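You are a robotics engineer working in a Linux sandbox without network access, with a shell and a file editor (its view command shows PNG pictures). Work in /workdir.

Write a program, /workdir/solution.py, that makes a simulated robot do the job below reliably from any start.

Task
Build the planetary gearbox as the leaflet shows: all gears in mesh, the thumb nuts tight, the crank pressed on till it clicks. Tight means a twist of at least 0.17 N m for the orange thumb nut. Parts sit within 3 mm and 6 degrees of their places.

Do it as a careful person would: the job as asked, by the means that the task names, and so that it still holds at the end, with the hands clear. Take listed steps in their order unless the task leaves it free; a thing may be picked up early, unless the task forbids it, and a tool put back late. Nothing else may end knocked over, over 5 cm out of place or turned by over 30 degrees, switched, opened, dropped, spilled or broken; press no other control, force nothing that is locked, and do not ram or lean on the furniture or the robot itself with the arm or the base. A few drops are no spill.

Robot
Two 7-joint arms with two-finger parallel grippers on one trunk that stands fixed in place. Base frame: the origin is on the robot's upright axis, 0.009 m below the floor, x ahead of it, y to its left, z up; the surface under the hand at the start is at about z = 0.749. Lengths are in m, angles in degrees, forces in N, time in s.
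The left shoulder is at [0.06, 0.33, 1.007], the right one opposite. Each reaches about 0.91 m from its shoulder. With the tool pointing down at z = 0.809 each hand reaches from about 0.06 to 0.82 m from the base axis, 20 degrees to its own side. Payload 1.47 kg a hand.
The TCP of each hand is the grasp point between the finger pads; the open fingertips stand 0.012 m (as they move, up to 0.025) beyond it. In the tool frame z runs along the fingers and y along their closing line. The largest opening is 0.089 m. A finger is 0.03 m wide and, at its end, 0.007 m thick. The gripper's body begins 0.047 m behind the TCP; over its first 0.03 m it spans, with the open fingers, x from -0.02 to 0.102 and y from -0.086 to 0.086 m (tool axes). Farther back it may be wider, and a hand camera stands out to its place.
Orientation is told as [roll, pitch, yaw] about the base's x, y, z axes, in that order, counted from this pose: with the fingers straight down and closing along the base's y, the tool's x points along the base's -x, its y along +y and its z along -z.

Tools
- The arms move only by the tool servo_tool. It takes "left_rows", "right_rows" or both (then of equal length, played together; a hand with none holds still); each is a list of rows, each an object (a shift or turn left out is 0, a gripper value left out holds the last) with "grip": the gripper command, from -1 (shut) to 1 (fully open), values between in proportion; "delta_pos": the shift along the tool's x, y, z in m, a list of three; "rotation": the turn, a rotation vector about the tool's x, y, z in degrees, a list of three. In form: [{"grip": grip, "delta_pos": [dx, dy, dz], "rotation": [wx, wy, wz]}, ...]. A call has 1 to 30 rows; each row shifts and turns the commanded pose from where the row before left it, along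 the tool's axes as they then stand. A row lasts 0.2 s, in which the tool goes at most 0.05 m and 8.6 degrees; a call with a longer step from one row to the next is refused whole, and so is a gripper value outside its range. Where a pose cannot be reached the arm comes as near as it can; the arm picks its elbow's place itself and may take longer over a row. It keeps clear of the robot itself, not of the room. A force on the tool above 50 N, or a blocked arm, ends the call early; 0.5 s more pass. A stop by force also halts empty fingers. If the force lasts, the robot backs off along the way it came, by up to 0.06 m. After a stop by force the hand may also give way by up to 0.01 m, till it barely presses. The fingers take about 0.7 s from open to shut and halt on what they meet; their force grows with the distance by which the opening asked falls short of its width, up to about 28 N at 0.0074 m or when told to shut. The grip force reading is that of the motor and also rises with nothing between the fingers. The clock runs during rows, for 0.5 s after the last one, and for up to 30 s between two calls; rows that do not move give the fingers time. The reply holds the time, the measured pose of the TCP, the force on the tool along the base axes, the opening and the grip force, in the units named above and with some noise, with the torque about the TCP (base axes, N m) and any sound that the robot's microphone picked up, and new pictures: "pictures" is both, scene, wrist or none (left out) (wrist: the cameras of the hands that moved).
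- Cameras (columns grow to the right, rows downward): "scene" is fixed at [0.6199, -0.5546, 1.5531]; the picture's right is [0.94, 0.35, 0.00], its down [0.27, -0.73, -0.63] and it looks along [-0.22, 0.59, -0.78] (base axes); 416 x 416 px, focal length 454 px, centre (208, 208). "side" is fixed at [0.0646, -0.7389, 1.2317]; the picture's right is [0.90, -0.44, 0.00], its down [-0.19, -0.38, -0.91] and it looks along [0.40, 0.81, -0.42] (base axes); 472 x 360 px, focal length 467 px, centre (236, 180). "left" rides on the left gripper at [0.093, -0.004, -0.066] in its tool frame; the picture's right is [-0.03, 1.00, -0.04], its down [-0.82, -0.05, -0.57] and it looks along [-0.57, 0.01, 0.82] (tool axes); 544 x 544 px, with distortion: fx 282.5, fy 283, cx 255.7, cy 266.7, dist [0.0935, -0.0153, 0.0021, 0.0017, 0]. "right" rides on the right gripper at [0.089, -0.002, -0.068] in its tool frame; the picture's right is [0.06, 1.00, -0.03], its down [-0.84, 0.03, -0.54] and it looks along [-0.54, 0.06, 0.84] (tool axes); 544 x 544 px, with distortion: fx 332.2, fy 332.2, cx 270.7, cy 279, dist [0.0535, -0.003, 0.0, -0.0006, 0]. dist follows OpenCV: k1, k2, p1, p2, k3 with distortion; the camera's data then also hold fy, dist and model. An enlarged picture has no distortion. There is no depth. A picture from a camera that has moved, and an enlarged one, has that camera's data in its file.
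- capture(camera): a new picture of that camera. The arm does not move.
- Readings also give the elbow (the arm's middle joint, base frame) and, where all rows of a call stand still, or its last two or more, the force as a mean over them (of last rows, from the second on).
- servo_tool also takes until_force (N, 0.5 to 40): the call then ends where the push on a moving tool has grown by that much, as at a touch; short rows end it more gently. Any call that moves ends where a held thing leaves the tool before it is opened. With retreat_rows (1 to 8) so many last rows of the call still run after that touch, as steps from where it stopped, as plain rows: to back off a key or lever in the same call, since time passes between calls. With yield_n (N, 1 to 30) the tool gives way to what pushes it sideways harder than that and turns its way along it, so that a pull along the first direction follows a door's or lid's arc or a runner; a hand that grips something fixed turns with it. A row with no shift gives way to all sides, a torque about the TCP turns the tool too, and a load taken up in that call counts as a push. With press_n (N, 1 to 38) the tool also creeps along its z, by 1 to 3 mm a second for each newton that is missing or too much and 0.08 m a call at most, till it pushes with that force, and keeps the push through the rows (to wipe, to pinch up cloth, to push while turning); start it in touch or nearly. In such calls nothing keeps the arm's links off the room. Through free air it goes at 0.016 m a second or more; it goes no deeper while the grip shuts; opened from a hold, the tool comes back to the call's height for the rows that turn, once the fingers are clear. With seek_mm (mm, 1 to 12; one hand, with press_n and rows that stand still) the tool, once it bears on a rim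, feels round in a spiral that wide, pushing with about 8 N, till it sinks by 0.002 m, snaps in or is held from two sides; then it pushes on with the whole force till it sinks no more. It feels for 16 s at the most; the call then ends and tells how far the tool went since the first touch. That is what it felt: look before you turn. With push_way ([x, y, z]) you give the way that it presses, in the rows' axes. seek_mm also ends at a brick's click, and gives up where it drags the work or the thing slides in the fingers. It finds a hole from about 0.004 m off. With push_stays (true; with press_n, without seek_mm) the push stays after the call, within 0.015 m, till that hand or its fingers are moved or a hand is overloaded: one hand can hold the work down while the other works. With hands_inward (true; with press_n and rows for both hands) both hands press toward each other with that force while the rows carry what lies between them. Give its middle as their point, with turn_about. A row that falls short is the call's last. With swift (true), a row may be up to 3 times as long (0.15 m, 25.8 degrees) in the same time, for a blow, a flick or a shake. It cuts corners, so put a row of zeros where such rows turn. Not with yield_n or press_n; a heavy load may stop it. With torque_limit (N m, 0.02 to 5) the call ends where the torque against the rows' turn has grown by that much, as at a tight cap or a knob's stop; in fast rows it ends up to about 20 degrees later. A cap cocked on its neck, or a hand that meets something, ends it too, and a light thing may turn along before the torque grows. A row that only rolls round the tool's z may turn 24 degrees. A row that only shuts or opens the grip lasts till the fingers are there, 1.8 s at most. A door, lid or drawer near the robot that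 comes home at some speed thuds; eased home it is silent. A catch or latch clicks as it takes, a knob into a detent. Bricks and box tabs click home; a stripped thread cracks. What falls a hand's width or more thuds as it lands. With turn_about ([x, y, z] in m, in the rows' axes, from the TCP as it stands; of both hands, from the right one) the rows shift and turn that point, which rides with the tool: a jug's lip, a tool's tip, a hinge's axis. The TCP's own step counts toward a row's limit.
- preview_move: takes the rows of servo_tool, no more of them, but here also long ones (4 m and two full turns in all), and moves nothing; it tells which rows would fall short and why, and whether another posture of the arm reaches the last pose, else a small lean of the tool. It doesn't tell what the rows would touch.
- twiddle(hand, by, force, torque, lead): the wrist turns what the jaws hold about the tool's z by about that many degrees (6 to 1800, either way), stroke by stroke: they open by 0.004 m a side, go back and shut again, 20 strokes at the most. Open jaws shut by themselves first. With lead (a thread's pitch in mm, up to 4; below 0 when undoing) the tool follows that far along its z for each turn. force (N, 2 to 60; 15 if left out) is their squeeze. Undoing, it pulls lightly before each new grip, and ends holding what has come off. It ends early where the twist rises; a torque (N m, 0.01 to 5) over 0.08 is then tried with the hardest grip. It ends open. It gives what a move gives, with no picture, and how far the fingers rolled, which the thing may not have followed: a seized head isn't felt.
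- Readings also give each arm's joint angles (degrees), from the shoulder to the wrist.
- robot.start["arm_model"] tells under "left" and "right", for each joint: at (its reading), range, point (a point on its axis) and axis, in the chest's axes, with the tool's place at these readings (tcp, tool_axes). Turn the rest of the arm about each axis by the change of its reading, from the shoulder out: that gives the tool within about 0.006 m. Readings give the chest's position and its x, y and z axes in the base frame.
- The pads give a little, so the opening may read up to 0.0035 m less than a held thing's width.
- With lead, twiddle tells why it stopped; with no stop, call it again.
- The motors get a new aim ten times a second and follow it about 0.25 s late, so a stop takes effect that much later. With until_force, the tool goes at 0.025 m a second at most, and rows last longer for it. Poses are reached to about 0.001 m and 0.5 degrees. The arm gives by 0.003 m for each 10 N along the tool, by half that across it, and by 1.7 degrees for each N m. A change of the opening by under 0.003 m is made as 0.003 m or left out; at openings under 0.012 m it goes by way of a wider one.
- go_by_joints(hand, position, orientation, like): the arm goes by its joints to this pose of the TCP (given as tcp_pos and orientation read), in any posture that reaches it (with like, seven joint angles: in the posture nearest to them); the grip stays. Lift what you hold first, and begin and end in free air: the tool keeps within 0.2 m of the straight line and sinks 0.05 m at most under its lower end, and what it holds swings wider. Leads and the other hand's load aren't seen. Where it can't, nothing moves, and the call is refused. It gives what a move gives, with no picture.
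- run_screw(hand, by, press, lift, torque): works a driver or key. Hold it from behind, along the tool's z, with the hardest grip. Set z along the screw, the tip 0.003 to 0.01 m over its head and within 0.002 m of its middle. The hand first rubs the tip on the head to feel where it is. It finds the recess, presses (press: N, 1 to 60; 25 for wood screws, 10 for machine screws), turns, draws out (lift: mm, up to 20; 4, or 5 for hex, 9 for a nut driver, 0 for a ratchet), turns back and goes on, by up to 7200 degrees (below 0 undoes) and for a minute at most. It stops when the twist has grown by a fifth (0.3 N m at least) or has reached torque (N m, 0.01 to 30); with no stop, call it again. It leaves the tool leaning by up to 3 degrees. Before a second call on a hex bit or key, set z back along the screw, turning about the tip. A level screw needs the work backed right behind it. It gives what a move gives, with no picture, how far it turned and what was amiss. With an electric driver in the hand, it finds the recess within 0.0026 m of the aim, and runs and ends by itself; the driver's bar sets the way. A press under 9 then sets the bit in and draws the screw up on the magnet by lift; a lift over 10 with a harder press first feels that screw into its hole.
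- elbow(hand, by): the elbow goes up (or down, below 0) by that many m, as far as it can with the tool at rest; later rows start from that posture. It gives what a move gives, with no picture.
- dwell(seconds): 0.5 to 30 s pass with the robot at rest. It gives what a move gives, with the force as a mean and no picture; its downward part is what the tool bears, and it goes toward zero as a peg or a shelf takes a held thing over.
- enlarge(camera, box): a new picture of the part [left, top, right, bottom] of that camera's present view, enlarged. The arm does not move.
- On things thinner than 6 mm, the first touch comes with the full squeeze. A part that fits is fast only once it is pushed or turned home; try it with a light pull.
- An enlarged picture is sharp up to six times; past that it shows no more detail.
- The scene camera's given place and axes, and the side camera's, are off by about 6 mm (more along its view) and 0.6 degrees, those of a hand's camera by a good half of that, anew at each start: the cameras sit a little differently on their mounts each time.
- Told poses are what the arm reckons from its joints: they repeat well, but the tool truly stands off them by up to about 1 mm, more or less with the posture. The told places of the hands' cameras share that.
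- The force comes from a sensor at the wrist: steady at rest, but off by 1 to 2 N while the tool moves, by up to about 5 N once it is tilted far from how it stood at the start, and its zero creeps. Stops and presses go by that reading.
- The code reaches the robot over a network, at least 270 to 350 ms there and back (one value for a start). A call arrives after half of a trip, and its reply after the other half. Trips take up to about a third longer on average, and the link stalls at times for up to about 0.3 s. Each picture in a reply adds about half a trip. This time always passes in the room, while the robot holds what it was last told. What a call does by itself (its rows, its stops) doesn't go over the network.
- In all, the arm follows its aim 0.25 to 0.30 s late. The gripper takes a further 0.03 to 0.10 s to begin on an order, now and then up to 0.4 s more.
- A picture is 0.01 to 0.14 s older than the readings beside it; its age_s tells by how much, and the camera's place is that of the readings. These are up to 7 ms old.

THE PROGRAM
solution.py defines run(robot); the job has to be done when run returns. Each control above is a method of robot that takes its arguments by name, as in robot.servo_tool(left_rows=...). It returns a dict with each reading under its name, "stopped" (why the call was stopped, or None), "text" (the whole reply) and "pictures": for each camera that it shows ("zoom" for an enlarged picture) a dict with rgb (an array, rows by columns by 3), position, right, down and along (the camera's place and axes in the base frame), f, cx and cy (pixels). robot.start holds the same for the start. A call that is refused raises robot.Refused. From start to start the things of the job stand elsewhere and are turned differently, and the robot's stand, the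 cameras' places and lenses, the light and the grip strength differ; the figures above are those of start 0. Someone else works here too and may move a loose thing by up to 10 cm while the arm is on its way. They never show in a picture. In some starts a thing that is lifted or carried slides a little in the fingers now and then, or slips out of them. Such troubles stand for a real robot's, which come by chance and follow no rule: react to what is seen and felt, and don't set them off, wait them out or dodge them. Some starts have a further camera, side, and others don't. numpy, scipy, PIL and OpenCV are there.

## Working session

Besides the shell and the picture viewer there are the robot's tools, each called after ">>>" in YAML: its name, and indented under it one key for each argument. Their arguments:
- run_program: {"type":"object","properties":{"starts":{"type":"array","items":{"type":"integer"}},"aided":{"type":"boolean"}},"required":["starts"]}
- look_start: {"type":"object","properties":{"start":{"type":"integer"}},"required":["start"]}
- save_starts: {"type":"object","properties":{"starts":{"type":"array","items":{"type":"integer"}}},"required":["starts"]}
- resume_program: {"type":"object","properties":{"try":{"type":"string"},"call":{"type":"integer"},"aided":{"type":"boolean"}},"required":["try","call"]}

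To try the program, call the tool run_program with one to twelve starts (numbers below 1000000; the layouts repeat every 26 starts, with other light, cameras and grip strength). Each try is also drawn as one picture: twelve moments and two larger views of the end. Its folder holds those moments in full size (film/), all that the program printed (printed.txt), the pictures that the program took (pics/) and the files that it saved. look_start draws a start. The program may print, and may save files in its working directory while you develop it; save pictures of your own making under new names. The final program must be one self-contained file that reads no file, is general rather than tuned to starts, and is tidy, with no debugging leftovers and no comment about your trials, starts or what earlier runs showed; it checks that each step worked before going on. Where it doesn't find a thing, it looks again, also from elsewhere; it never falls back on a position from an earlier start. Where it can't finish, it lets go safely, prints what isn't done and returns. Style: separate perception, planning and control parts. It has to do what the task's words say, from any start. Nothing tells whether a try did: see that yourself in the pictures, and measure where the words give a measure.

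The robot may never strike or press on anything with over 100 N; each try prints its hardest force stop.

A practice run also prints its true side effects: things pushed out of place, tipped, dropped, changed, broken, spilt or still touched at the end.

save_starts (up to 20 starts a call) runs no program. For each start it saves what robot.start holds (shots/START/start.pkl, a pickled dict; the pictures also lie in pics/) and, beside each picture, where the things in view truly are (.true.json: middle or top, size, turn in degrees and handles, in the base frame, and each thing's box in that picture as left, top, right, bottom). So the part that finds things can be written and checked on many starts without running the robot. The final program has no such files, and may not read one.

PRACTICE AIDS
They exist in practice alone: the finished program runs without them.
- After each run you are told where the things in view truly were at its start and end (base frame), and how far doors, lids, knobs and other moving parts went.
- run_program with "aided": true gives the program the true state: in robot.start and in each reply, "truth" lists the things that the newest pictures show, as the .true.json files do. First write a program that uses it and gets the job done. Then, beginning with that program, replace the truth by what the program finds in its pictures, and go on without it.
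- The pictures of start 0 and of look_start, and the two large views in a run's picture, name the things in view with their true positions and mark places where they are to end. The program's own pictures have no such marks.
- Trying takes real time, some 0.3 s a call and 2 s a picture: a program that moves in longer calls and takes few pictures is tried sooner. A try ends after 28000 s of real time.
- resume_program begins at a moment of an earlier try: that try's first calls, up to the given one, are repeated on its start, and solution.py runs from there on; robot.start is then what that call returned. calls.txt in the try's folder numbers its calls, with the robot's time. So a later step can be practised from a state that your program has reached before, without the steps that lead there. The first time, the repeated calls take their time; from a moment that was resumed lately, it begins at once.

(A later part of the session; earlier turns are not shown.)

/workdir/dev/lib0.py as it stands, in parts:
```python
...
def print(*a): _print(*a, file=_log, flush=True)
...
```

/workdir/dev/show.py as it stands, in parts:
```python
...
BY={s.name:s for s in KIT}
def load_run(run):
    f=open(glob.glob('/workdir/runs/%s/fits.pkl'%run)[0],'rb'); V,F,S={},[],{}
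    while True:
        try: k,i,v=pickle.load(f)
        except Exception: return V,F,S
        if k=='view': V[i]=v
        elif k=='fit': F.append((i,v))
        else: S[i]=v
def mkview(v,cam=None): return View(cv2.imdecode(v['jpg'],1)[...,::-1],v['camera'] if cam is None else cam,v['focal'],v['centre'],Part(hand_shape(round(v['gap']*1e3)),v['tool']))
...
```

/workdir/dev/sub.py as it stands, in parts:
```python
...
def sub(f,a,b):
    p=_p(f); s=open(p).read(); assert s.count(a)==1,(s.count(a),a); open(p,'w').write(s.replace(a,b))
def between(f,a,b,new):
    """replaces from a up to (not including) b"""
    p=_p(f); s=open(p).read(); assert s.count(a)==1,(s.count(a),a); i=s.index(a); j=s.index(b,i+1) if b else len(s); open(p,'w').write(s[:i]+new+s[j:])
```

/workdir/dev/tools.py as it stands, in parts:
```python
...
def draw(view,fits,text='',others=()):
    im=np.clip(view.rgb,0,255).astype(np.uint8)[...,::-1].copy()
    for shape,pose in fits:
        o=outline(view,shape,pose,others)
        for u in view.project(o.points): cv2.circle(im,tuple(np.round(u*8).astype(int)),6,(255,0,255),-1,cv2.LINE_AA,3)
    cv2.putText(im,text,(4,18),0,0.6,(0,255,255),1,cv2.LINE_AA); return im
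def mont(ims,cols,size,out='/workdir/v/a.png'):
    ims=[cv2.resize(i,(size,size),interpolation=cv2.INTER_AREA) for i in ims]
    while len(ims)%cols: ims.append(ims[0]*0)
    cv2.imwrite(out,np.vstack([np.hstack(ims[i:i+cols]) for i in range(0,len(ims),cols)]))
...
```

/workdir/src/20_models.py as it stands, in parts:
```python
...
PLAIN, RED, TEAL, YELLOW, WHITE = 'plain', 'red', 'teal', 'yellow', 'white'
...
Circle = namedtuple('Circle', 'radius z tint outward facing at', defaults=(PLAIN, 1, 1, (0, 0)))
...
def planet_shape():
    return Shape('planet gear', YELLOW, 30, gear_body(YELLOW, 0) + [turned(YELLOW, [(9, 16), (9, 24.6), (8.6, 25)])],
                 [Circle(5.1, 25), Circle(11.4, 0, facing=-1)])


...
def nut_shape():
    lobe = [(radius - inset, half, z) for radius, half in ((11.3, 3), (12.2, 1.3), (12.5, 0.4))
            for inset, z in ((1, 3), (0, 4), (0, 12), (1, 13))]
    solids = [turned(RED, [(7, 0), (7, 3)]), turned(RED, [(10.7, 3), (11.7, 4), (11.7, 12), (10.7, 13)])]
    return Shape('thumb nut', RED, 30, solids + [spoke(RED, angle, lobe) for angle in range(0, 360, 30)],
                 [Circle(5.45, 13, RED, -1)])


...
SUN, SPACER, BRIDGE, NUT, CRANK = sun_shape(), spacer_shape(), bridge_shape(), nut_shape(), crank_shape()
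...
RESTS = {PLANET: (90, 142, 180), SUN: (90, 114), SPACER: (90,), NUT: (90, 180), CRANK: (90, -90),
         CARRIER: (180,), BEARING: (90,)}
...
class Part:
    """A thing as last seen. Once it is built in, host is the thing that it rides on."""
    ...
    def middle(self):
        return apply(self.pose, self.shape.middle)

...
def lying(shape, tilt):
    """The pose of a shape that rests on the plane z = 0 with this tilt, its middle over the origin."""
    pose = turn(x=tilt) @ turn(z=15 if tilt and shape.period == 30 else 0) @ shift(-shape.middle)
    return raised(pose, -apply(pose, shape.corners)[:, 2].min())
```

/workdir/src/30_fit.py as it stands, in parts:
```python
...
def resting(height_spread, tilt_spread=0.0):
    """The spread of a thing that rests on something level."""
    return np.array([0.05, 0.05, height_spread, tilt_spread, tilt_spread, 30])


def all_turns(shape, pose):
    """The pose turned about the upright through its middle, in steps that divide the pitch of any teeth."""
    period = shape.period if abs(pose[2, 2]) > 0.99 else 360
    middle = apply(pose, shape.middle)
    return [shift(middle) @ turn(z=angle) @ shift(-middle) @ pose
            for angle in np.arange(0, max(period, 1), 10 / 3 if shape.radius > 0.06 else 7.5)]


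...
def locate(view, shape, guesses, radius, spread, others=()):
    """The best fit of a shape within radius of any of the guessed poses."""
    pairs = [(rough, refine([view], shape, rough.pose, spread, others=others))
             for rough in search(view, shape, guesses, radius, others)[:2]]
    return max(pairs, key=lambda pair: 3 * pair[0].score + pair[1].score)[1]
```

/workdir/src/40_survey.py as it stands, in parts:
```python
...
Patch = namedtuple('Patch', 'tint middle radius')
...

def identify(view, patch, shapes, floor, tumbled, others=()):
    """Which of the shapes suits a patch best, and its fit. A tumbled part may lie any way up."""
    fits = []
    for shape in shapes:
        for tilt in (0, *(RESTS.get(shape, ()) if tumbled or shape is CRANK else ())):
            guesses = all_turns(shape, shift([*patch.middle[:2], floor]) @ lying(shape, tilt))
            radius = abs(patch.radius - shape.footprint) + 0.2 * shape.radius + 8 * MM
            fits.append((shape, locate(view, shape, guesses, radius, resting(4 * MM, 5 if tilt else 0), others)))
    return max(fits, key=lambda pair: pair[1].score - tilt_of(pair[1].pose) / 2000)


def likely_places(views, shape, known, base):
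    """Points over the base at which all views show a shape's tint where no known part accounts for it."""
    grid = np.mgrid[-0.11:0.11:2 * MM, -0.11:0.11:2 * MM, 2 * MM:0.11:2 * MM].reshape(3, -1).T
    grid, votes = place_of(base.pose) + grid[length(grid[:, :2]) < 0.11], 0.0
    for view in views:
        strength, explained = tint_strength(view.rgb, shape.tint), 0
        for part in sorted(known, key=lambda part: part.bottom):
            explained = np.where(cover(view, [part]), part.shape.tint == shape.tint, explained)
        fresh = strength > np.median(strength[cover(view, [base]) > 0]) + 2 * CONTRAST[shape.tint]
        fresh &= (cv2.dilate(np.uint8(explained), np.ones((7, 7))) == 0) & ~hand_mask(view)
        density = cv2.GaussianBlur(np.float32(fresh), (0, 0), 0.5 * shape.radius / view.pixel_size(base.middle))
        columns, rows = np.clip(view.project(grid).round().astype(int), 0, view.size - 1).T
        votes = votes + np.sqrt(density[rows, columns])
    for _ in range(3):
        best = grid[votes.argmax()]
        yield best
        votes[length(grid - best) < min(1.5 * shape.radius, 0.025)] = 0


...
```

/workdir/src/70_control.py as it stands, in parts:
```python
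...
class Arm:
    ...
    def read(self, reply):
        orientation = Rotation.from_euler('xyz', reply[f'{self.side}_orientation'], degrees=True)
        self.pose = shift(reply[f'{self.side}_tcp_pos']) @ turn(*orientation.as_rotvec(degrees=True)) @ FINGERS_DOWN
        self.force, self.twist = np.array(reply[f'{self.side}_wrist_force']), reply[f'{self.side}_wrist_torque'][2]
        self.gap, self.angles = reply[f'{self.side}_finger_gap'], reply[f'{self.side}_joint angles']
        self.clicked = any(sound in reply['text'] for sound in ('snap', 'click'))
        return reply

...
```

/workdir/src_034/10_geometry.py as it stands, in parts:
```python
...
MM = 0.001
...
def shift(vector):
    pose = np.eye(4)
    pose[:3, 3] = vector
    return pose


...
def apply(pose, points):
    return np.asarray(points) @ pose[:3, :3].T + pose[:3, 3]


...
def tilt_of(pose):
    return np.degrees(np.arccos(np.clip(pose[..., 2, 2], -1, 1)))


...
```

```bash
cd /workdir && cat src/80_job.py; cat dev/hook.py dev/mk.py; cat dev/x41.py; ls dev
```

```text
# ----------------------------------------------------------------------------------------------------------------
# The job: building
# ----------------------------------------------------------------------------------------------------------------

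ATTEMPTS = 9
PRESS_FORCE = 40
PRESS_GAP = {BEARING: 11.5 * MM, CRANK: 0.0}  # the fingertips straddle a bearing's pin
THREAD_PITCH = 1 * MM
SNUG, TIGHT, TIGHT_ENOUGH = 0.1, 0.23, 0.2  # twists in N m; the job asks for 0.17


class Builder(Scout):
    def __init__(self, robot):
        super().__init__(robot)
        self.seat = None

    def pick(self, part, transfer, refuge):
        arm = self.call(transfer.reach)
        self.find_part(part, part.pose @ transfer.grasp.tool)
        arm.open_to(transfer.opening)
        tool = part.pose @ transfer.grasp.tool
        self.go(raised(tool, part.cloud[:, 2].max() - tool[2, 3] + 0.04))
        if arm.lower(tool, 4, step=5 * MM) or arm.height < tool[2, 3] + 1.5 * MM:
            arm.shut()
        if abs(arm.gap - transfer.grasp.width) > 2.5 * MM:
            arm.open_to(transfer.opening)
            arm.back_off(raised(arm.aim, 0.015))
            self.bench.lose(part, part.middle)
            self.fail(tool, f'the {part.shape.name} is not between the fingers as planned')
        held = shift(place_of(inverse(arm.pose) @ tool) * [1, 0, 1]) @ inverse(transfer.grasp.tool)
        arm.load = Load(part, held, arm.gap, refuge)
        if self.bench.is_astray(part):
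            self.lift_out(part)
        else:
            self.find_load(AS_GRASPED)

    def lift_out(self, part):
        """Draws a part gently up out of the gearbox, and lets go of it if it is caught there."""
        arm = self.arm
        clear = raised(arm.aim, max(self.bench.table + 0.095 - part.bottom, 0.01))
        for _ in range(4):
            if arm.move(clear, step=4 * MM, until_force=3):
                return
            if length(arm.force) > 6:
                break
            clear = shift(1 * MM * arm.force * [1, 1, 0]) @ clear
        self.let_go()
        self.bench.lose(part, part.middle)
        self.fail(clear, f'the {part.shape.name} is caught in the gearbox')

    def let_go(self, spare=LETTING_GO):
        arm = self.arm
        self.bench.put(arm.load.part, arm.pose @ arm.load.held)
        arm.open_to(arm.load.width + spare)

    def set_down(self):
        """Puts what the hand holds on the bench. A part that is set down askew settles on its foot."""
        arm = self.arm
        part, held, _, goal = arm.load
        tool = goal @ inverse(held)
        self.go(raised(tool, 0.03))
        arm.lower(raised(tool, -0.5 * MM), 3, step=2.5 * MM)
        settles = 5 < tilt_of(goal) < 45
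        self.let_go(2.5 * LETTING_GO if settles else LETTING_GO)
        if tilt_of(goal) < 45:
            part.pose = level([*place_of(part.pose)[:2], self.bench.table], yaw_of(part.pose))
        if settles:
            arm.back_off(arm.aim @ shift(-0.03 * UP))

    def shift_part(self, part, transfer):
        self.pick(part, transfer, transfer.goal)
        self.set_down()

    def shift_any(self, parts):
        """Sets the first of the parts that can be got at down where it is handier. Tells whether there was one."""
        for part in parts:
            transfer = self.planner.handier(part, self.seat.point)
            if transfer:
                self.shift_part(part, transfer)
                return True
        return False

    def free_hand(self):
        """After a setback: sets down what the hand still holds, and looks for whatever has gone missing."""
        arm = self.arm
        if arm.holding:
            self.set_down()
        elif arm.load:
            self.bench.lose(arm.load.part, place_of(arm.pose @ arm.load.held))
            arm.load = None
        for _ in range(2 * bool(self.bench.last_seen)):
            self.search()

    def draw_base_near(self):
        """Moves the base a little if the arms can't work over all its studs."""
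        for _ in range(ATTEMPTS):
            goal, blocking = self.planner.nearer_base()
            if not self.shift_any(blocking):
                break
        transfer = goal is not None and not blocking and self.planner.fitting(self.bench.base, [goal])
        if transfer:
            self.shift_part(self.bench.base, transfer)

    def take_out(self, strays):
        """Takes a fallen part out of the gearbox; where it can't be got at, the last part built in has to go first."""
        built = self.bench.built
        if not self.shift_any(strays):
            if not built or built[-1].shape in (BEARING, NUT):
                raise Setback(f'the {strays[0].shape.name} can not be got out of the gearbox')
            built.pop().host = None
            self.seat = next_seat(self.bench)

    def fetch(self, seat):
        """Picks up a part for a seat, after standing it upright, bringing it nearer or making room round it where
        that is needed."""
        bench, planner = self.bench, self.planner
        for _ in range(5):
            parts = sorted(bench.loose(seat.shape), key=lambda part: length(part.middle - seat.point))
            plans = [(part, transfer) for part in parts if (transfer := planner.fitting(part, seat.goals()))]
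            if plans:
                part, transfer = min(plans, key=lambda plan: plan[1].cost - 0.3 * (plan[1].reach is self.arm.reach))
                self.pick(part, transfer, part.pose)
                return part, transfer
            beside = [other for part in parts for other in bench.near(part.middle, part.shape.radius + 0.02, part)]
            if not self.shift_any(parts + [other for other in beside if other in bench.loose()]):
                break
        raise Setback(f'no {seat.shape.name} can be got at')

    def insert(self, seat, yaw):
        """Takes the held part over its seat, and eases it down till it is home or has to be pressed or screwed."""
        arm = self.arm
        self.go(level(seat.at_height(seat.hover), yaw) @ inverse(arm.load.held))
        self.find_load()
        self.find_gears()
        hover = level(seat.at_height(seat.hover), seat.yaw_near(yaw)) @ inverse(arm.load.held)
        if length(place_of(hover) - place_of(arm.aim)) > 8 * MM:
            self.go(hover)
            self.find_load()
        if seat.shape.footprint < 0.06:
            self.find_pin(seat)
        start = seat.entry + 4 * MM
        for nudge in seat.nudges():
            if tilt_of(arm.load.held) < 174:
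                break
            first, *lead, last = (pose @ nudge @ inverse(arm.load.held)
                                  for pose in seat.way_in(seat.yaw_near(yaw), start))
            arm.move(raised(first, max(0.0, arm.height - first[2, 3] - 5 * MM)), first, step=5 * MM, until_force=5)
            if all(arm.lower(pose) for pose in lead):
                arm.sink(last)
            height = seat.release + arm.height - last[2, 3]
            if seat.release - 2.8 * MM < height < seat.catch + 1.5 * MM:
                self.let_go()
                return
            if not seat.catch < height < seat.entry + 4 * MM:
                break
            start = height + 2.5 * MM
            arm.move(raised(arm.aim, 2.5 * MM))
            self.find_load()
        arm.back_off(raised(arm.aim, max(0.0, hover[2, 3] - arm.height)))
        self.fail(raised(hover, seat.release - seat.hover), f'the {seat.shape.name} does not go in')

    def press_home(self, part, seat, tool):
        """Presses a part down its pin with the fingertips; in the grip it would slip and cock. The fingers come to
        their gap by opening, or they would take the load for a grasp and squeeze."""
        arm, gap = self.arm, PRESS_GAP[part.shape]
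        reach_down = HOLDS[part.shape][0].high * MM + fingertip(gap)
        touching = placed(tool, place_of(part.pose) + reach_down * UP)
        over = raised(touching, max(self.bench.table + seat.entry + fingertip(gap) - touching[2, 3], 0) + 4 * MM)
        home = seat.point[2] + reach_down
        arm.back_off(over)
        arm.send([grip_row(max(gap - 4 * MM, 0)), grip_row(gap)])
        if not arm.lower(raised(over, home - over[2, 3] - 3 * MM), step=1.5 * MM):
            arm.press(PRESS_FORCE)
            seat.is_fast |= arm.clicked or part.shape is not CRANK
        part.pose = raised(part.pose, seat.point[2] + max(arm.height - home, 0) - part.pose[2, 3])
        arm.back_off(raised(over, arm.height + 12 * MM - over[2, 3]), gap=gap + 4 * MM)

    def screw_on(self, nut, seat, tool):
        """Turns a nut down stroke by stroke, and tightens it where it gets snug. Tells whether it is tight."""
        arm, gap = self.arm, (HOLDS[NUT][0].width + 9) * MM
        back, onward = self.planner.swing_room(arm.reach, tool, gap, nut)
        stroke, way = max(onward - back, NUT.period), nut.pose[2, 3] - seat.point[2]
        angle = descent = 0
        arm.lower(tool, 4, step=5 * MM)
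        for _ in range(0, 12 * 360, stroke):
            start = raised(tool, -min(descent, way))
            arm.roll(start @ turn(z=angle), back - angle, gap=gap)
            free = arm.roll(raised(start, -1.2 * THREAD_PITCH) @ turn(z=back), stroke, gap=0.0,
                            torque_limit=SNUG if descent > way - 2 * THREAD_PITCH else 1.5 * SNUG)
            turned_by = (yaw_of(start @ turn(z=back)) - yaw_of(arm.pose) + 15) % 360 - 15
            angle, descent = back + turned_by, descent + THREAD_PITCH * turned_by / 360
            if not free:
                run_up = NUT.period * min(3, round(turned_by / NUT.period))
                arm.roll(arm.aim, -run_up, gap=gap)
                if self.tighten():
                    return True
                angle = back + (yaw_of(start @ turn(z=back)) - yaw_of(arm.pose) + 30) % 360 - 30
        arm.open_to(gap)
        return False

    def tighten(self):
        """Turns a nut on in small steps, as long as the twist keeps growing, and tells whether it got tight. Before
        the whole gearbox begins to turn along, the hand bears down on it."""
        arm = self.arm
        gap, slack, twists = arm.gap, arm.twist, [0.0] * 4
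        arm.shut()
        for step in range(24):
            arm.follow([raised(arm.aim, -3 * MM * (step == 13)) @ turn(z=3)])
            twists = twists[1:] + [arm.twist - slack]
            if np.mean(twists) > TIGHT or (step > 10 and np.mean(twists) < SNUG / 2):
                break
        arm.open_to(gap)
        return np.mean(twists) - (arm.twist - slack) / 2 > TIGHT_ENOUGH

    def fasten(self, part, seat, resumed):
        """Presses or screws home a part that sits on its pin, and notes whether it was felt or heard to get there."""
        yaw, grasp = yaw_of(nearest_alike(part.shape, part.pose, seat.transfer.goal)), seat.transfer.grasp
        tool = level(place_of(part.pose), yaw) @ grasp.tool
        if resumed:
            self.call(seat.transfer.reach).open_to(grasp.width + LETTING_GO)
            self.go(raised(tool, 0.035))
        if part.shape is NUT:
            seat.is_fast = self.screw_on(part, seat, tool)
            part.pose = self.arm.pose @ inverse(grasp.tool)
        else:
            self.press_home(part, seat, tool)

    def place(self, seat, part):
        """One attempt to fill a seat, or to finish with the part that an earlier attempt has left in it."""
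        resumed = part is not None
        if not resumed:
            part, seat.transfer = self.fetch(seat)
            seat.is_fast = seat.catch == seat.height
            self.insert(seat, yaw_of(seat.transfer.goal))
        if seat.catch > seat.height:
            self.fasten(part, seat, resumed)
        self.inspect(part)
        seat.checks += 1
        if part.shape is NUT or not seat.holds(part):
            self.find_gears()
        if not (seat.is_fast and seat.holds(part)):
            raise Setback(f'the {part.shape.name} is not home')
        self.bench.settle(part, seat)
        self.seat = next_seat(self.bench)

    def advance(self):
        """Fills the next seat, unless something has to be taken out of the gearbox first."""
        bench, seat = self.bench, self.seat
        if not bench.loose(seat.shape):
            self.search()
        occupant = seat.occupant() if seat.transfer else None
        strays = [part for part in bench.loose() if part is not occupant and bench.is_astray(part)]
        if strays:
            self.take_out(sorted(strays, key=lambda part: -part.bottom))
        else:
            self.place(seat, occupant)

    def persist(self, step):
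        """Does a step, and after each setback frees the hand and does it anew."""
        for attempts_left in reversed(range(ATTEMPTS)):
            try:
                self.free_hand()
                return step()
            except Setback:
                if not attempts_left:
                    raise

    def build(self):
        self.seat = next_seat(self.bench)
        self.persist(self.draw_base_near)
        for _ in range(4 * sum(KIT.values())):
            self.persist(self.advance)
            if self.seat is None:
                return
        raise Setback('parts keep falling into the gearbox')

    def withdraw(self):
        """Sets down what the hand holds and takes it clear of the bench."""
        if self.arm.holding:
            self.persist(self.free_hand)
        self.arm.load = None
        self.park(self.arm)


def run(robot):
    builder = Builder(robot)
    try:
        builder.survey()
        builder.build()
        print('The gearbox is built.')
    except (Setback, robot.Refused) as reason:
        print(f'Stopped, because {reason}. Not built in: {builder.bench.left_over()}.')
    try:
        builder.withdraw()
    except (Setback, robot.Refused) as reason:
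        print(f'The hand may not be clear, because {reason}.')


# ======== development hook ========
import pickle, time, os, sys, traceback, builtins, base64, zlib
np.set_printoptions(precision=1, suppress=True, linewidth=220)
_log = open('log.txt', 'w'); _S = dict(calls=0, clock=0, views=0, job=None, t0=time.time(), seat=0)
def log(*a): builtins.print('%d/%.0f' % (_S['calls'], _S['clock']), *a, file=_log, flush=True)
def P_(p): return '(%.1f %.1f %.1f y%.1f t%.1f)' % (*(place_of(p)[:2] * 1e3), (p[2, 3] - (_S['job'].bench.table or 0)) * 1e3, yaw_of(p), min(tilt_of(p), 180 - tilt_of(p)))
def wrap_robot(robot):
    for name in ('servo_tool', 'enlarge', 'capture', 'twiddle', 'dwell', 'preview_move', 'go_by_joints', 'elbow'):
        def make(name, f):
            def g(**k):
                r = f(**k); _S['calls'] += 1; _S['clock'] = r.get('clock', _S['clock'])
                if name == 'enlarge': _S['pic'] = r['pictures']['zoom']; _S['truth'] = r.get('truth'); return r
                side = k.get('hand') or ('left' if 'left_rows' in k else 'right')
                extra = [l for l in r['text'].split('\n') if l and not l.startswith(('left_', 'right_', 'chest', 'clock')) and 'joints allow' not in l]
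                extra = [l.replace('the force on the tool changed by as much as was asked; the commanded pose now lies on the row\'s line, as far along as the tool got', 'TOUCH') for l in extra]
                if side + '_tcp_pos' in r:
                    log('    ', name[:5], side[0], len(k.get(side + '_rows', [])), {a: b for a, b in k.items() if 'rows' not in a and a != 'hand'} or '',
                        (np.array(r[side + '_tcp_pos']) - [0, 0, _S['job'].bench.table or 0]) * 1e3, np.array(r[side + '_orientation']), 'F', np.array(r[side + '_wrist_force']), 'T%.2f' % r[side + '_wrist_torque'][2], 'gap%.1f' % (r[side + '_finger_gap'] * 1e3), *extra, 'J', *np.round(r[side + '_joint angles']).astype(int))
                return r
            return g
        setattr(robot, name, make(name, getattr(robot, name)))
def traced(owner, name, show=None, before=None):
    f = getattr(owner, name) if owner else globals()[name]
    def g(*a, **k):
        if before: before(*a, **k)
        r = f(*a, **k)
        if show: show(r, *a, **k)
        return r
    if owner: setattr(owner, name, g)
    else: globals()[name] = g
_fits = open('fits.pkl', 'wb')
def _looked(v, arm, *a, **k):
    _S['views'] += 1; v.id = _S['calls']
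    pickle.dump(('view', v.id, dict(jpg=cv2.imencode('.jpg', _S['pic']['rgb'][..., ::-1], [1, 95, cv2.IMWRITE_JPEG_SAMPLING_FACTOR, 0x111111])[1], camera=v.camera, focal=v.focal, centre=v.centre + .5, tool=arm.pose, gap=arm.gap, side=arm.side, truth=_S['truth'], table=_S['job'].bench.table)), _fits); _fits.flush()
def _refined(r, views, shape, pose, spread, prior=None, axes=None, others=(), radius=None):
    if sys._getframe(2).f_code.co_name in ('<genexpr>', 'locate') and _S.get('in_locate'): return
    _note(r, views, shape, pose, others)
def _note(r, views, shape, pose, others):
    log('  fit', [v.id for v in views], shape.name, P_(r.pose), 'd', (place_of(r.pose) - place_of(pose)) * 1e3, 'dy%.1f' % wrap(yaw_of(r.pose) - yaw_of(pose), shape.period or 1e-3), 's%.2f' % r.score)
    pickle.dump(('fit', [v.id for v in views], dict(shape=shape.name, pose=r.pose, guess=pose, score=r.score, cameras=[v.camera for v in views], others=[(o.shape.name, o.pose) for o in others])), _fits); _fits.flush()
def _located(r, view, shape, guesses, radius, spread, others=()):
    _S['in_locate'] = False; _note(r, [view], shape, guesses[0], others)
traced(Arm, 'look', _looked); traced(None, 'refine', _refined); traced(None, 'locate', _located, lambda *a, **k: _S.update(in_locate=True))
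traced(None, 'calibrate', lambda r, v, p: log('CAL', len(v), place_of(r[0]) * 1e3, np.round(turn_of(r[0]), 2).tolist(), np.round(r[1] * 1e3, 2).tolist(), 'scatter %.2f' % r[2]))
def _desc(x):
    if isinstance(x, Part): return x.shape.name + P_(x.pose)
    if isinstance(x, Seat): return 'seat:' + x.shape.name + str((x.point - [0, 0, x.bench.table]) * 1e3)
    if isinstance(x, Transfer): return 'T(%s c%.1f open%.0f goal%s)' % ('L' if x.reach.shoulder[1] > 0 else 'R', x.cost, x.opening * 1e3, P_(x.goal))
    if isinstance(x, np.ndarray) and x.shape == (4, 4): return P_(x)
    return x.name if isinstance(x, Shape) else '%.4f' % x if isinstance(x, float) else getattr(x, 'side', '') if '<' in str(x) else str(x)[:40]
for _c in Builder.__mro__[:-1]:
    for _n, _f in list(vars(_c).items()):
        if callable(_f) and _n not in ('__init__', 'go', 'go_aloft', 'refit', 'stations', 'call', 'go_to_look', 'fail', 'neighbours', 'sight', 'persist', 'free_hand', 'find_gears', 'advance', 'scan', 'fasten'):
            traced(_c, _n, None, lambda self, *a, _n=_n, **k: log(_n.upper(), *map(_desc, a)))
traced(Bench, 'settle', None, lambda b, p, s: log('SEATED', p.shape.name, (place_of(p.pose) - s.point) * 1e3, 't%.1f' % tilt_of(p.pose)))
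traced(Arm, 'sink', lambda r, *a, **k: log('SUNK %.1f' % (r * 1e3)))
Setback.__init__ = lambda self, *a: (log('SETBACK', *a), Exception.__init__(self, *a))[1]
def _dump(job):
    b = job.bench
    return dict(table=b.table, clutter=b.clutter.astype(np.float16), extent=b.extent, parts=[(p.shape.name, p.pose, b.parts.index(p.host) if p.host else None) for p in b.parts],
                arms=[(a.mount, a.mount_error, a.table, a.aim, a.load and (b.parts.index(a.load.part), a.load.held, a.load.width)) for a in job.arms], arm=job.arms.index(job.arm), built=[b.parts.index(p) for p in b.built], seat=_S['seat'], start=_S['start'])
def checkpoint(job, *a):
    job.arm.robot.dwell(seconds=0.5)
    pickle.dump(('state', _S['calls'], _dump(job)), _fits); _fits.flush(); log('CHECKPOINT', _S['calls'], 'seat', _S['seat'], 'wall %.0f' % (time.time() - _S['t0']))
def _restore(job, d):
    b = job.bench; by = {s.name: s for s in KIT}
    b.table, b.clutter, b.extent = d['table'], d['clutter'].astype(float), d['extent']; b.parts = [Part(by[n], p) for n, p, h in d['parts']]
    for p, (n, _, h) in zip(b.parts, d['parts']): p.host = None if h is None else b.parts[h]
    order = lambda p: (p.pose[2, 3] > b.table + .058, [BEARING, CARRIER, None, RING, PLANET, SUN, SPACER, BRIDGE, NUT, CRANK].index(None if p.host.shape is CARRIER else p.shape), b.parts.index(p.host))
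    b.built = [b.parts[i] for i in d['built']] if 'built' in d else sorted((p for p in b.parts if p.host), key=order)
    for a, v in zip(job.arms, d['arms']):
        a.mount, a.mount_error, a.table, a.aim, l = v; a.load = l and Load(b.parts[l[0]], *l[1:])
    job.arm = job.arms[d['arm']]
_init = Builder.__init__
def _init2(self, robot): _S['job'] = self; _init(self, robot)
Builder.__init__ = _init2
_persist = Builder.persist
def _persist2(self, step):
    if step.__name__ in ('advance',):
        _S['seat'] = len(self.bench.built); checkpoint(self)
        if _S['seat'] >= STOP: raise SystemExit
        if 'experiment' in globals(): experiment(self)
    return _persist(self, step)
Builder.persist = _persist2
_run = run
def run(robot):
    wrap_robot(robot)
    if STATE:
        d = _S['state'] = pickle.loads(zlib.decompress(base64.b64decode(STATE))); _S['calls'] = d['calls']
        pics = {k: dict(p, rgb=np.zeros((544, 544, 3), np.uint8)) for k, p in d['start']['pictures'].items()}
        robot.start = {**d['start'], **robot.start, 'pictures': pics}
        Builder.survey = lambda self: _restore(self, d); Builder.draw_base_near = lambda self: None
    _S['start'] = dict(robot.start, pictures={k: dict(p, rgb=None) for k, p in robot.start['pictures'].items()}, truth=None, text='')
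    try: _run(robot)
    except SystemExit: pass
    except Exception: log(traceback.format_exc()); builtins.print('CRASH', traceback.format_exc()[-300:])
    log('END wall %.0f' % (time.time() - _S['t0']))
"""mk.py [final] [stop=N] [from=runs/X:CALL] [exp=file]"""
import sys,glob,pickle,base64,zlib
o=dict(a.split('=') if '=' in a else (a,1) for a in sys.argv[1:])
s=''.join(open(f).read() for f in sorted(glob.glob('/workdir/src/*.py')))
if 'final' not in o:
    st=None
    if 'from' in o:
        d,c=o['from'].split(':'); f=open('/workdir/runs/'+d+'/fits.pkl','rb')
        while True:
            k,i,v=pickle.load(f)
            if k=='state' and i==int(c): st=base64.b64encode(zlib.compress(pickle.dumps(dict(v,calls=i)))).decode(); break
    s+='\nSTOP = %s\nSTATE = %r\n'%(o.get('stop',99),st)+open('/workdir/dev/hook.py').read()
    if 'exp' in o: s+=open('/workdir/dev/xlib.py').read()+open(o['exp']).read()
compile(s,'solution.py','exec'); open('/workdir/solution.py','w').write(s)
def flipped(s):
    h=s.height/MM; f=Shape(s.name,s.tint,s.period,[Solid(x.tint,x.corners/MM*[1,-1,-1]+[0,0,h]) for x in s.solids])
    HOLDS[f]=[k._replace(low=h-k.high,high=h-k.low) for k in HOLDS[s]]; return f,shift(s.height*UP)@turn(x=180)
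def refind(self,part):
    self.bench.lose(part,part.middle); self.free_hand(); part=self.bench.parts[-1]; log('FOUND',part.shape.name,tilt_of(part.pose)); return part
def experiment(self):
    b=self.bench
    for shape in (NUT,PLANET):
        part=min(b.loose(shape),key=lambda p:abs(min(r.distance(p.middle) for r in self.planner.reaches)-.45)); f,F=flipped(shape)
        try:
            for _ in range(2):
                keep=part.pose; part.shape,part.pose=f,keep@F; t=self.planner.righting(part,b.base.middle); part.shape,part.pose=shape,keep
                if not t: log('NOFLIP'); break
                self.shift_part(part,t._replace(goal=t.goal@F,grasp=t.grasp._replace(tool=F@t.grasp.tool))); self.arm.open_to(self.arm.gap+.012); self.arm.back_off(self.arm.aim@shift(-0.03*UP))
                part=refind(self,part)
            for _ in range(4):
                if part.upright or not self.shift_any([part]): break
                part=refind(self,part)
        except Setback: self.free_hand()
    raise SystemExit
D
J
L
P
T
c1.py
c2.py
c3.py
cal0.pkl
cranks.py
e1.py
e2.py
e3.py
e4.py
far.py
g1.py
g2.py
g3.py
g4.py
g5.py
g6.py
g7.py
hook.py
lib0.py
meas.py
meas2.py
meas3.py
mk.py
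mont.py
opt.py
p1.py
s1.py
s2.py
show.py
st.py
sub.py
t1.py
tools.py
x1.py
x2.py
x3.py
x4.py
x40.py
x41.py
xlib.py
```

```bash
cd /workdir && cat dev/st.py dev/sub.py dev/show.py dev/D dev/L; cat dev/g3.py; cat dev/g4.py; ls runs | tail -30; du -sh runs; df -h . | tail -1
```

```text
exec(open('/workdir/dev/show.py').read().split("if __name__")[0])
def state(run,call=None):
    V,F,S=load_run(run); d=S[call or max(S)]; b=bench_from(d); return b,Planner(b,RS),V,F
def plot(b,extra=(),out='/workdir/v/a.png',k=700):
    im=np.full((int(1.05*k),int(1.8*k),3),255,np.uint8); px=lambda p:(int((0.9-p[1])*k),int((1.2-p[0])*k))
    for p in b.clutter[np.argsort(b.clutter[:,2])]: c=int(max(0,220-(p[2]-b.table)*1200)); cv2.circle(im,px(p),4,(c,c,c),-1)
    for q in b.parts:
        for p in q.cloud[::3]: cv2.circle(im,px(p),1,{RED:(0,0,255),TEAL:(160,160,0),YELLOW:(0,190,220),WHITE:(255,150,150),PLAIN:(60,60,60)}[q.shape.tint],-1)
    for p in extra: cv2.circle(im,px(p),3,(0,200,0),-1)
    cv2.imwrite(out,im); return im
import glob
def _p(f): return glob.glob('/workdir/src/%s*'%f)[0] if '/' not in f else f
def sub(f,a,b):
    p=_p(f); s=open(p).read(); assert s.count(a)==1,(s.count(a),a); open(p,'w').write(s.replace(a,b))
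def between(f,a,b,new):
    """replaces from a up to (not including) b"""
    p=_p(f); s=open(p).read(); assert s.count(a)==1,(s.count(a),a); i=s.index(a); j=s.index(b,i+1) if b else len(s); open(p,'w').write(s[:i]+new+s[j:])
"""show.py RUN id id ... : overlays of the best fit per shape"""
exec(open('/workdir/dev/tools.py').read())
BY={s.name:s for s in KIT}
def load_run(run):
    f=open(glob.glob('/workdir/runs/%s/fits.pkl'%run)[0],'rb'); V,F,S={},[],{}
    while True:
        try: k,i,v=pickle.load(f)
        except Exception: return V,F,S
        if k=='view': V[i]=v
        elif k=='fit': F.append((i,v))
        else: S[i]=v
def mkview(v,cam=None): return View(cv2.imdecode(v['jpg'],1)[...,::-1],v['camera'] if cam is None else cam,v['focal'],v['centre'],Part(hand_shape(round(v['gap']*1e3)),v['tool']))
def oth(f): return [Part(BY[n],p) for n,p in f['others']]
def picture(V,F,i,tag=''):
    fs=[(f,f['cameras'][ids.index(i)]) for ids,f in F if i in ids]
    fs=[x for x in fs if x[0]['score']>.45] or sorted(fs,key=lambda x:x[0]['score'])[-1:]
    v=mkview(V[i]); im=cv2.imdecode(V[i]['jpg'],1)
    for f,c in fs:
        v.camera=c
        for u in v.project(outline(v,BY[f['shape']],f['pose'],oth(f),1.5).points): cv2.circle(im,tuple(np.round(u*8).astype(int)),5,(255,0,255),-1,cv2.LINE_AA,3)
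    return cv2.putText(im,tag+'%d '%i+' '.join('%s%.0f'%(f['shape'][:3],f['score']*100) for f,c in fs),(4,20),0,.7,(0,255,255),2,cv2.LINE_AA)
if __name__=='__main__':
    ims=[]
    for a in sys.argv[1:]:
        if 'start' in a: V,F,S=load_run(a); continue
        lo,hi=(a.split('-')*2)[:2]; ims+=[picture(V,F,i) for i in V if int(lo)<=i<=int(hi)]
    c=min(len(ims),3 if len(ims)<=6 else 4 if len(ims)<=12 else 6); mont(ims,c,min(544,1560//c))
#!/usr/bin/env python3
"""D RUN : digest"""
import sys,glob,re
for d in sorted(glob.glob('/workdir/runs/%s*'%sys.argv[1]),key=lambda d:int(d.split('start')[1])):
    try: L=open(d+'/log.txt').read().split('\n')
    except Exception: print(d,'no log'); continue
    out=[]; n=0
    for l in L:
        c=l.split('/')[0]
        if ' SEATED' in l: n+=1
        if 'SETBACK' in l: out.append('%s[%d]:%s'%(c,n,l.split('SETBACK ')[1].replace('the ','')))
        if 'Traceback' in l: out.append('CRASH '+' '.join(x.strip() for x in L[-7:-2])[:300])
    end=[l for l in L if 'END' in l]
    print(d.split('_')[-1],'seated',n,end[-1].replace(' END','') if end else '', 'relays',sum('SHIFT_PART' in l for l in L),'|','; '.join(out)[:int(sys.argv[2]) if len(sys.argv)>2 else 700])
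#!/bin/bash
# L run from to [pattern]   (run: 027_start3 or 027_3)
d=${1/_start/_}; d=${d/_/_start}; [[ $d == *start* ]] || d="$d*"
awk -F/ -v a=${2:-0} -v b=${3:-99999} '($1+0>=a && $1+0<=b)' /workdir/runs/$d/log.txt | grep -E "${4:-.}" | grep -v "dwell" | sed -E 's#^([0-9]+)/[0-9]+ #\1 #; s/ +/ /g; s/\[ /[/g; s/ \]/]/g; s/servo //; s/ J [-0-9 ]+$//; s/stopped in row ([0-9]+) \([a-z]+ hand\)/@\1/; s/; the commanded pose is now the measured one//; s/\{.until_force.: ([0-9.]+)\}/uf\1/; s/ T-?0\.0[0-4]//; s/ gap/ g/; s/fit \[[0-9]+\]/fit/' | cut -c1-${W:-170}
exec(open('/workdir/dev/st.py').read())
def test(run,ids,shape,call=None):
    V,F,S=load_run(run); b=bench_from(S[max(c for c in S if c<ids[0])]); views=[mkview(V[i]) for i in ids]
    lm=b.landmark; known=[p for p in b.parts if p.host or p is b.base]
    f=locate(views[0],lm.shape,all_turns(lm.shape,lm.pose),15*MM,resting(.1*MM),[p for p in known if p is not lm]); b.put(b.base,nearest_alike(lm.shape,f.pose,lm.pose)@inverse(lm.pose)@b.base.pose)
    for p in b.fitted(CARRIER):
        f=locate(views[0],p.shape,all_turns(p.shape,p.pose),2.5*MM,resting(.1*MM),[q for q in known if q is not p]); b.put(p,nearest_alike(p.shape,f.pose,p.pose))
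    ims=[]
    for pt in likely_places(views,shape,known,b.base):
        t=time.time(); g=all_attitudes(shape,pt); f=fit_freely(views,shape,g,known)
        print(run,len(g),(pt-place_of(b.base.pose))*1e3,(apply(f.pose,shape.middle)-place_of(b.base.pose))*1e3,'t%.0f s%.2f'%(tilt_of(f.pose),f.score),'%.0fs'%(time.time()-t))
        ims.append((f.score,[draw(v,[(shape,f.pose)],'%.2f'%f.score,known) for v in views]))
    return max(ims,key=lambda x:x[0])[1]
if __name__=='__main__':
    mont(test('030_start3',[281,283,286],PLANET)+test('027_start3',[183,185,188],BEARING),3,400)
exec(open('/workdir/dev/st.py').read())
V,F,S=load_run('030_start3'); b=bench_from(S[271]); views=[mkview(V[i]) for i in (281,283,286)]; pl=Planner(b,RS)
known=b.near(b.base.middle,.2); pt=next(likely_places(views,PLANET,known,b.base)); f=fit_freely(views,PLANET,all_attitudes(PLANET,pt),known); p=Part(PLANET,f.pose); print(b.add(p),f.score,b.is_astray(p))
t=time.time(); g=list(grasps(p,LEANING,shallow=True)); print(len(g),time.time()-t); pk=pl.picks(p,g); print(len(pk),time.time()-t,[round(x.cost,1) for x in pk[:10]])
tr=pl.handier(p,b.base.middle); print(time.time()-t)
print(tr.cost,tr.grasp.width,tr.goal.round(2),(p.pose@tr.grasp.tool).round(2),tr.grasp.tool.round(3))
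029_start1
030_start0
030_start1
030_start2
030_start3
030_start4
030_start5
030_start7
030_start8
031_start1
032_start1
033_start5
034_start10
034_start11
034_start12
034_start13
034_start14
034_start15
034_start17
034_start3
034_start4
034_start6
034_start8
034_start9
035_start12
036_start4
037_start17
038_start9
039_start9
040_start9
2.9G	runs
/dev/vda        252G  4.8G   77G   6% /
```

```bash
cd /workdir && W=170 dev/L 040_9 100 260 "fit|FOUND|SETBACK|SHIFT|NOFLIP" | tail -70
```

```text
105 SHIFT_PART thumb nut(418.5 -304.3 -0.0 y20.8 t0.0) T(R c7.6 open38 goal(696.4 -340.1 11.5 y-83.0 t82.0))
108 fit thumb nut (419.7 -303.7 -0.1 y20.4 t0.0) d [1.2 0.6 -0.] dy-0.4 s0.98
113 fit thumb nut (419.4 -304.3 -0.1 y20.7 t0.3) d [-0.5 -0.5 -0.] dy0.0 s0.93
122 fit thumb nut (685.7 -344.2 -1.8 y1.5 t0.0) d [-1.3 -0.2 -1.8] dy1.5 s0.20
122 fit thumb nut (695.6 -342.0 11.0 y-90.9 t89.5) d [8.6 -4.5 -1.1] dy-0.9 s0.98
122 fit thumb nut (686.4 -346.7 10.3 y0.9 t1.9) d [-0.6 -2.7 -2.7] dy-14.1 s0.25
122 FOUND thumb nut 89.54233772712712
122 SHIFT_PART thumb nut(695.6 -342.0 11.0 y-90.9 t89.5) T(R c2.5 open38 goal(692.5 -340.6 16.4 y-116.7 t23.5))
124 fit thumb nut (695.3 -341.0 11.2 y-91.0 t89.4) d [-0.3 1. 0.1] dy-0.1 s0.99
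129 fit thumb nut (694.9 -341.0 12.1 y-91.0 t89.5) d [-0.4 0.1 0.9] dy0.2 s0.96
138 fit thumb nut (689.1 -341.0 -4.2 y1.7 t0.0) d [-0.9 0. -4.2] dy1.7 s0.77
138 fit thumb nut (684.1 -349.4 10.6 y149.9 t87.6) d [-5.9 -14.9 -1.6] dy-0.1 s0.32
138 fit thumb nut (689.1 -340.6 12.3 y1.7 t2.4) d [-0.9 0.4 -0.7] dy-13.3 s0.93
138 FOUND thumb nut 177.61775777015984
138 SHIFT_ANY 
138 SHIFT_PART thumb nut(689.1 -340.6 12.3 y1.7 t2.4) T(R c8.8 open38 goal(683.6 -339.7 18.6 y-89.7 t80.1))
140 fit thumb nut (689.5 -340.6 12.3 y1.9 t0.7) d [0.5 0. 0.] dy0.2 s1.00
145 fit thumb nut (689.4 -341.2 12.7 y2.2 t0.1) d [-0.2 -0.6 0.4] dy0.5 s0.98
155 fit thumb nut (694.2 -346.5 -2.4 y0.3 t0.0) d [4.2 -2.5 -2.4] dy0.3 s0.23
155 fit thumb nut (681.4 -341.8 13.9 y86.9 t90.0) d [-8.6 -4.3 1.8] dy-3.1 s0.82
155 fit thumb nut (694.4 -347.2 12.2 y0.2 t0.8) d [4.4 -3.2 -0.8] dy-14.8 s0.29
155 FOUND thumb nut 89.98353743718586
155 SHIFT_ANY 
155 SHIFT_PART thumb nut(681.4 -341.8 13.9 y86.9 t90.0) T(R c2.5 open38 goal(687.5 -339.4 2.7 y93.0 t23.0))
157 fit thumb nut (682.0 -342.1 14.0 y86.9 t89.5) d [0.6 -0.3 0.1] dy-0.1 s0.96
162 fit thumb nut (681.8 -343.9 13.0 y88.8 t89.6) d [-0.2 -0.4 -1.] dy2.0 s0.97
170 fit thumb nut (686.7 -340.0 -1.3 y5.9 t0.0) d [-0.3 -2. -1.3] dy5.9 s0.99
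170 fit thumb nut (684.1 -333.3 10.3 y14.7 t64.0) d [-2.9 -1.8 -1.9] dy14.7 s0.74
170 fit thumb nut (686.8 -340.0 14.7 y5.8 t0.3) d [-0.2 -2. 1.7] dy-9.2 s0.99
170 FOUND thumb nut 0.0
170 SHIFT_PART planet gear(433.8 -374.9 -0.0 y20.5 t0.0) T(R c7.0 open54 goal(622.4 -319.8 19.7 y-81.0 t82.0))
172 fit planet gear (434.4 -374.6 -0.0 y20.7 t0.0) d [0.6 0.3 0.] dy0.2 s0.91
177 fit planet gear (434.9 -374.9 0.2 y20.6 t0.5) d [-0.4 0.1 0.2] dy-0.2 s0.88
189 fit planet gear (618.6 -320.9 -1.2 y16.3 t0.0) d [0.6 0.6 -1.2] dy-13.7 s0.17
189 fit planet gear (623.3 -320.1 19.1 y-88.7 t89.5) d [5.3 -11.1 -0.9] dy1.3 s0.95
189 fit planet gear (610.5 -319.5 27.2 y79.2 t37.9) d [-7.5 -5.7 2.2] dy1.1 s0.24
189 fit planet gear (617.9 -321.2 22.2 y-14.1 t2.6) d [-0.1 0.3 -2.8] dy0.9 s0.19
189 FOUND planet gear 89.46053314745213
189 SHIFT_PART planet gear(623.3 -320.1 19.1 y-88.7 t89.5) T(R c2.1 open54 goal(613.6 -319.9 26.4 y-103.2 t16.5))
191 fit planet gear (622.7 -320.0 19.4 y-88.9 t89.4) d [-0.6 0.1 0.3] dy-0.3 s0.88
196 fit planet gear (622.7 -319.8 20.1 y-89.0 t89.1) d [-0. 0.1 0.7] dy-0.2 s0.82
205 fit planet gear (604.4 -321.1 8.8 y16.1 t0.0) d [-1.6 3.4 8.8] dy-13.9 s0.89
205 fit planet gear (609.5 -330.0 14.2 y-147.9 t83.6) d [3.5 -18. -5.8] dy2.1 s0.44
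205 fit planet gear (601.8 -316.3 24.1 y19.2 t41.9) d [-4.2 0.5 -0.9] dy1.1 s0.51
205 fit planet gear (604.5 -321.1 24.2 y-14.1 t1.3) d [-1.5 3.4 -0.8] dy0.9 s0.81
205 FOUND planet gear 0.0
```

```bash
cd /workdir && cat > dev/i1.py <<'EOF'
exec(open('/workdir/dev/st.py').read())
V,F,S=load_run('040_start9'); ims=[]
for i in (138,170,205):
    v=mkview(V[i]); fs=sorted([f for ids,f in F if i in ids],key=lambda f:-f['score'])[:2]
    for f in fs: ims.append(draw(v,[(BY[f['shape']],f['pose'])],'%d t%.0f %.2f'%(i,tilt_of(f['pose']),f['score'])))
mont(ims[0::2]+ims[1::2],3,520)
EOF
python3 dev/i1.py
```

```text
(no output)
```

View /workdir/v/a.png

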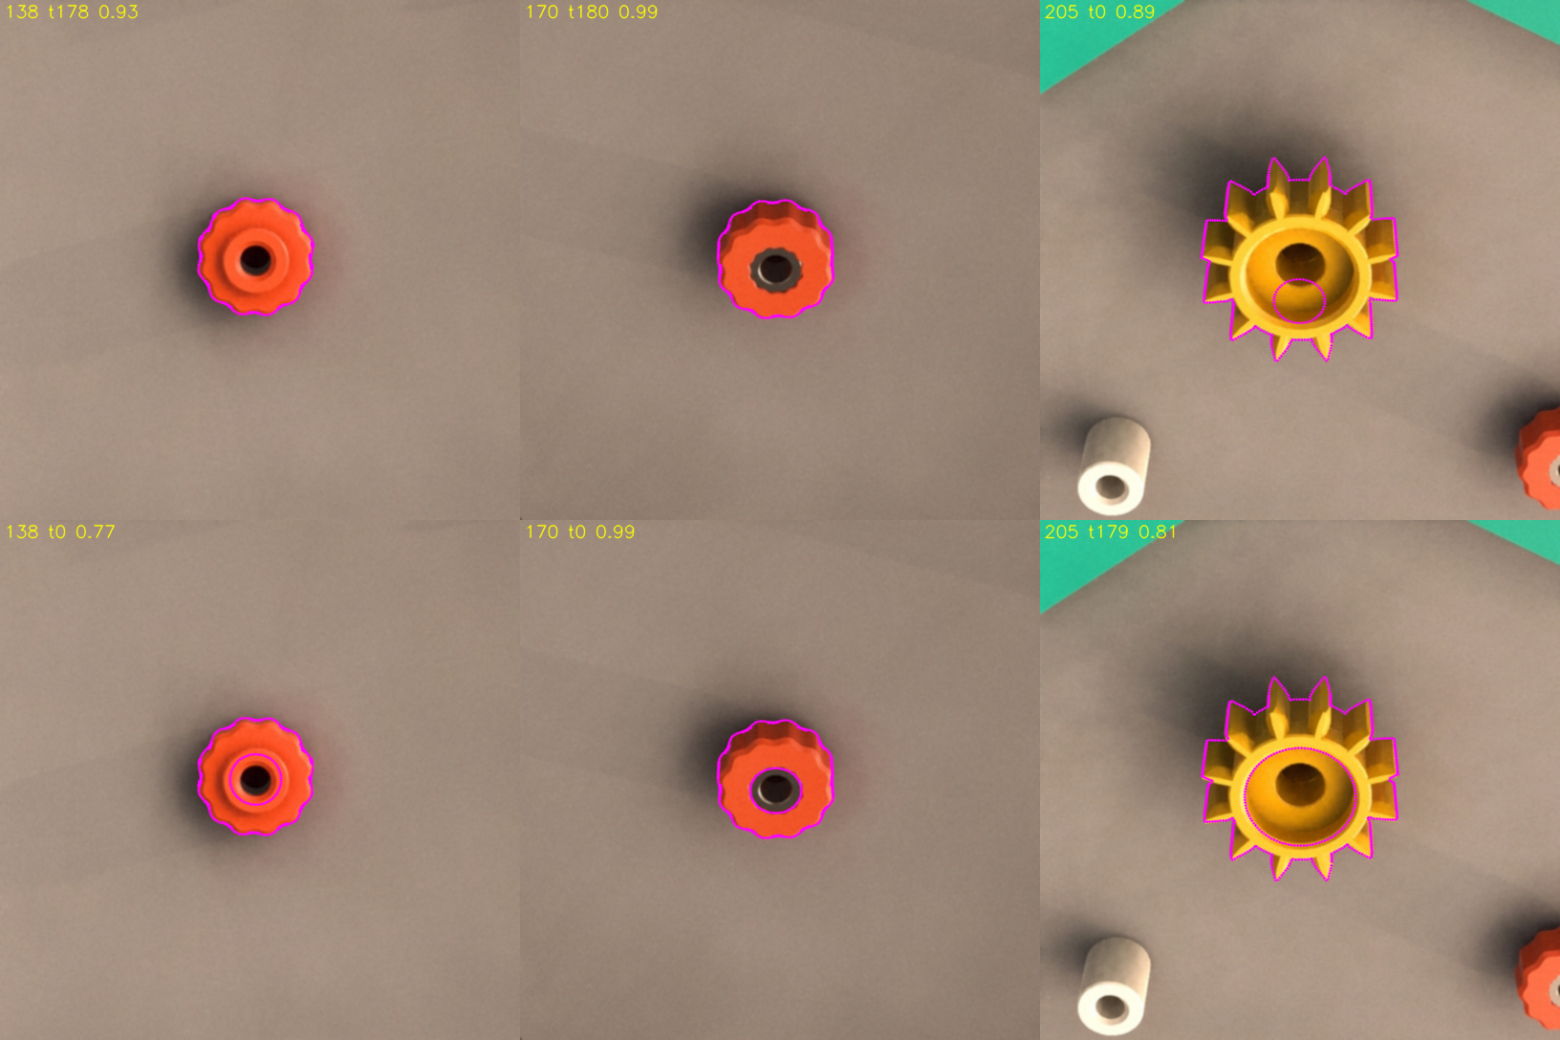

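```bash
cd /workdir && cat > /tmp/e.py <<'EOF'
exec(open('/workdir/dev/sub.py').read())
sub('20',"[Circle(5.45, 13, RED, -1)])","[Circle(5.45, 13, RED, -1), Circle(3.3, 0, RED, -1, -1)])")
sub('20',"Circle(11.4, 0, facing=-1)","Circle(11.9, 0, facing=-1)")
between('40','def identify(','def likely_places','''def identify(view, patch, shapes, floor, tumbled, others=()):
    """Which of the shapes suits a patch best, and its fit. A tumbled part may lie any way up; which way is told by
    its outline and by its having to rest on the floor."""
    options = []
    for shape in shapes:
        for tilt in (0, *(RESTS.get(shape, ()) if tumbled or shape is CRANK else ())):
            guesses = all_turns(shape, shift([*patch.middle[:2], floor]) @ lying(shape, tilt))
            radius = abs(patch.radius - shape.footprint) + 0.2 * shape.radius + 8 * MM
            fit = locate(view, shape, guesses, radius, resting(4 * MM, 5 if tilt else 0), others)
            afloat = max(abs(Part(shape, fit.pose).bottom - floor) - 2 * MM, 0) * tumbled
            options.append((fit.score - tilt_of(fit.pose) / 2000 - afloat / (25 * MM), shape, fit))
    return max(options, key=lambda option: option[0])[1:]


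''')
EOF
python3 /tmp/e.py; cat > dev/i1.py <<'EOF'
exec(open('/workdir/dev/st.py').read())
V,F,S=load_run('040_start9'); ims=[]
for i in (122,138,155,170,189,205):
    v=mkview(V[i]); f=max([f for ids,f in F if i in ids],key=lambda f:f['score']); s=BY[f['shape']]
    m=apply(f['pose'],s.middle); sh,fit=identify(v,Patch(s.tint,m,s.footprint),[s],V[i]['table'],True)
    print(i,sh.name,'%.0f %.2f'%(tilt_of(fit.pose),fit.score),(Part(sh,fit.pose).bottom-V[i]['table'])*1e3)
EOF
python3 dev/i1.py; sed -i 's/shallow=/thorough=/' dev/g4.py; python3 dev/g3.py; python3 dev/g4.py
```

```text
122 thumb nut 90 0.98 -1.0843756562856077
138 thumb nut 178 0.89 -1.0205561419651676
155 thumb nut 90 0.72 1.4922530617542673
170 thumb nut 0 0.99 -1.3787046965971772
189 planet gear 89 0.94 -0.9123826057668705
205 planet gear 179 0.84 0.2889362820771568
030_start3 384 [-30. -10.  36.] [-30.05 -12.25  37.41] t43 s0.80 8s
030_start3 384 [-30.  -8.  10.] [-40.75  -1.78  12.8 ] t135 s0.33 5s
030_start3 384 [-24.  -6.  60.] [-18.41 -18.13  58.25] t147 s0.22 7s
027_start3 74 [-108.   10.   20.] [-109.87   17.75   20.78] t95 s0.21 1s
027_start3 74 [32. 18. 36.] [31.49 17.88 33.42] t6 s0.91 1s
027_start3 74 [-108.    0.   34.] [-98.21   2.52  33.63] t4 s0.18 1s
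True 0.7996530789245446 True
2655 0.30603957176208496
63 32.55213665962219 [np.float64(2.5), np.float64(2.5), np.float64(2.8), np.float64(3.0), np.float64(3.0), np.float64(3.2), np.float64(3.3), np.float64(3.6), np.float64(3.6), np.float64(3.6)]
39.7458381652832
4.020794068550161 0.018000000000000002 [[ 0.79 -0.62  0.    0.3 ]
 [ 0.62  0.79  0.   -0.18]
 [ 0.    0.    1.    0.75]
 [ 0.    0.    0.    1.  ]] [[-0.05 -1.    0.01  0.44]
 [-1.    0.05 -0.04 -0.06]
 [ 0.04 -0.01 -1.    0.81]
 [ 0.    0.    0.    1.  ]] [[-0.18 -0.97 -0.18  0.  ]
 [-0.68  0.26 -0.68  0.01]
 [ 0.71  0.   -0.71  0.05]
 [ 0.    0.    0.    1.  ]]
```

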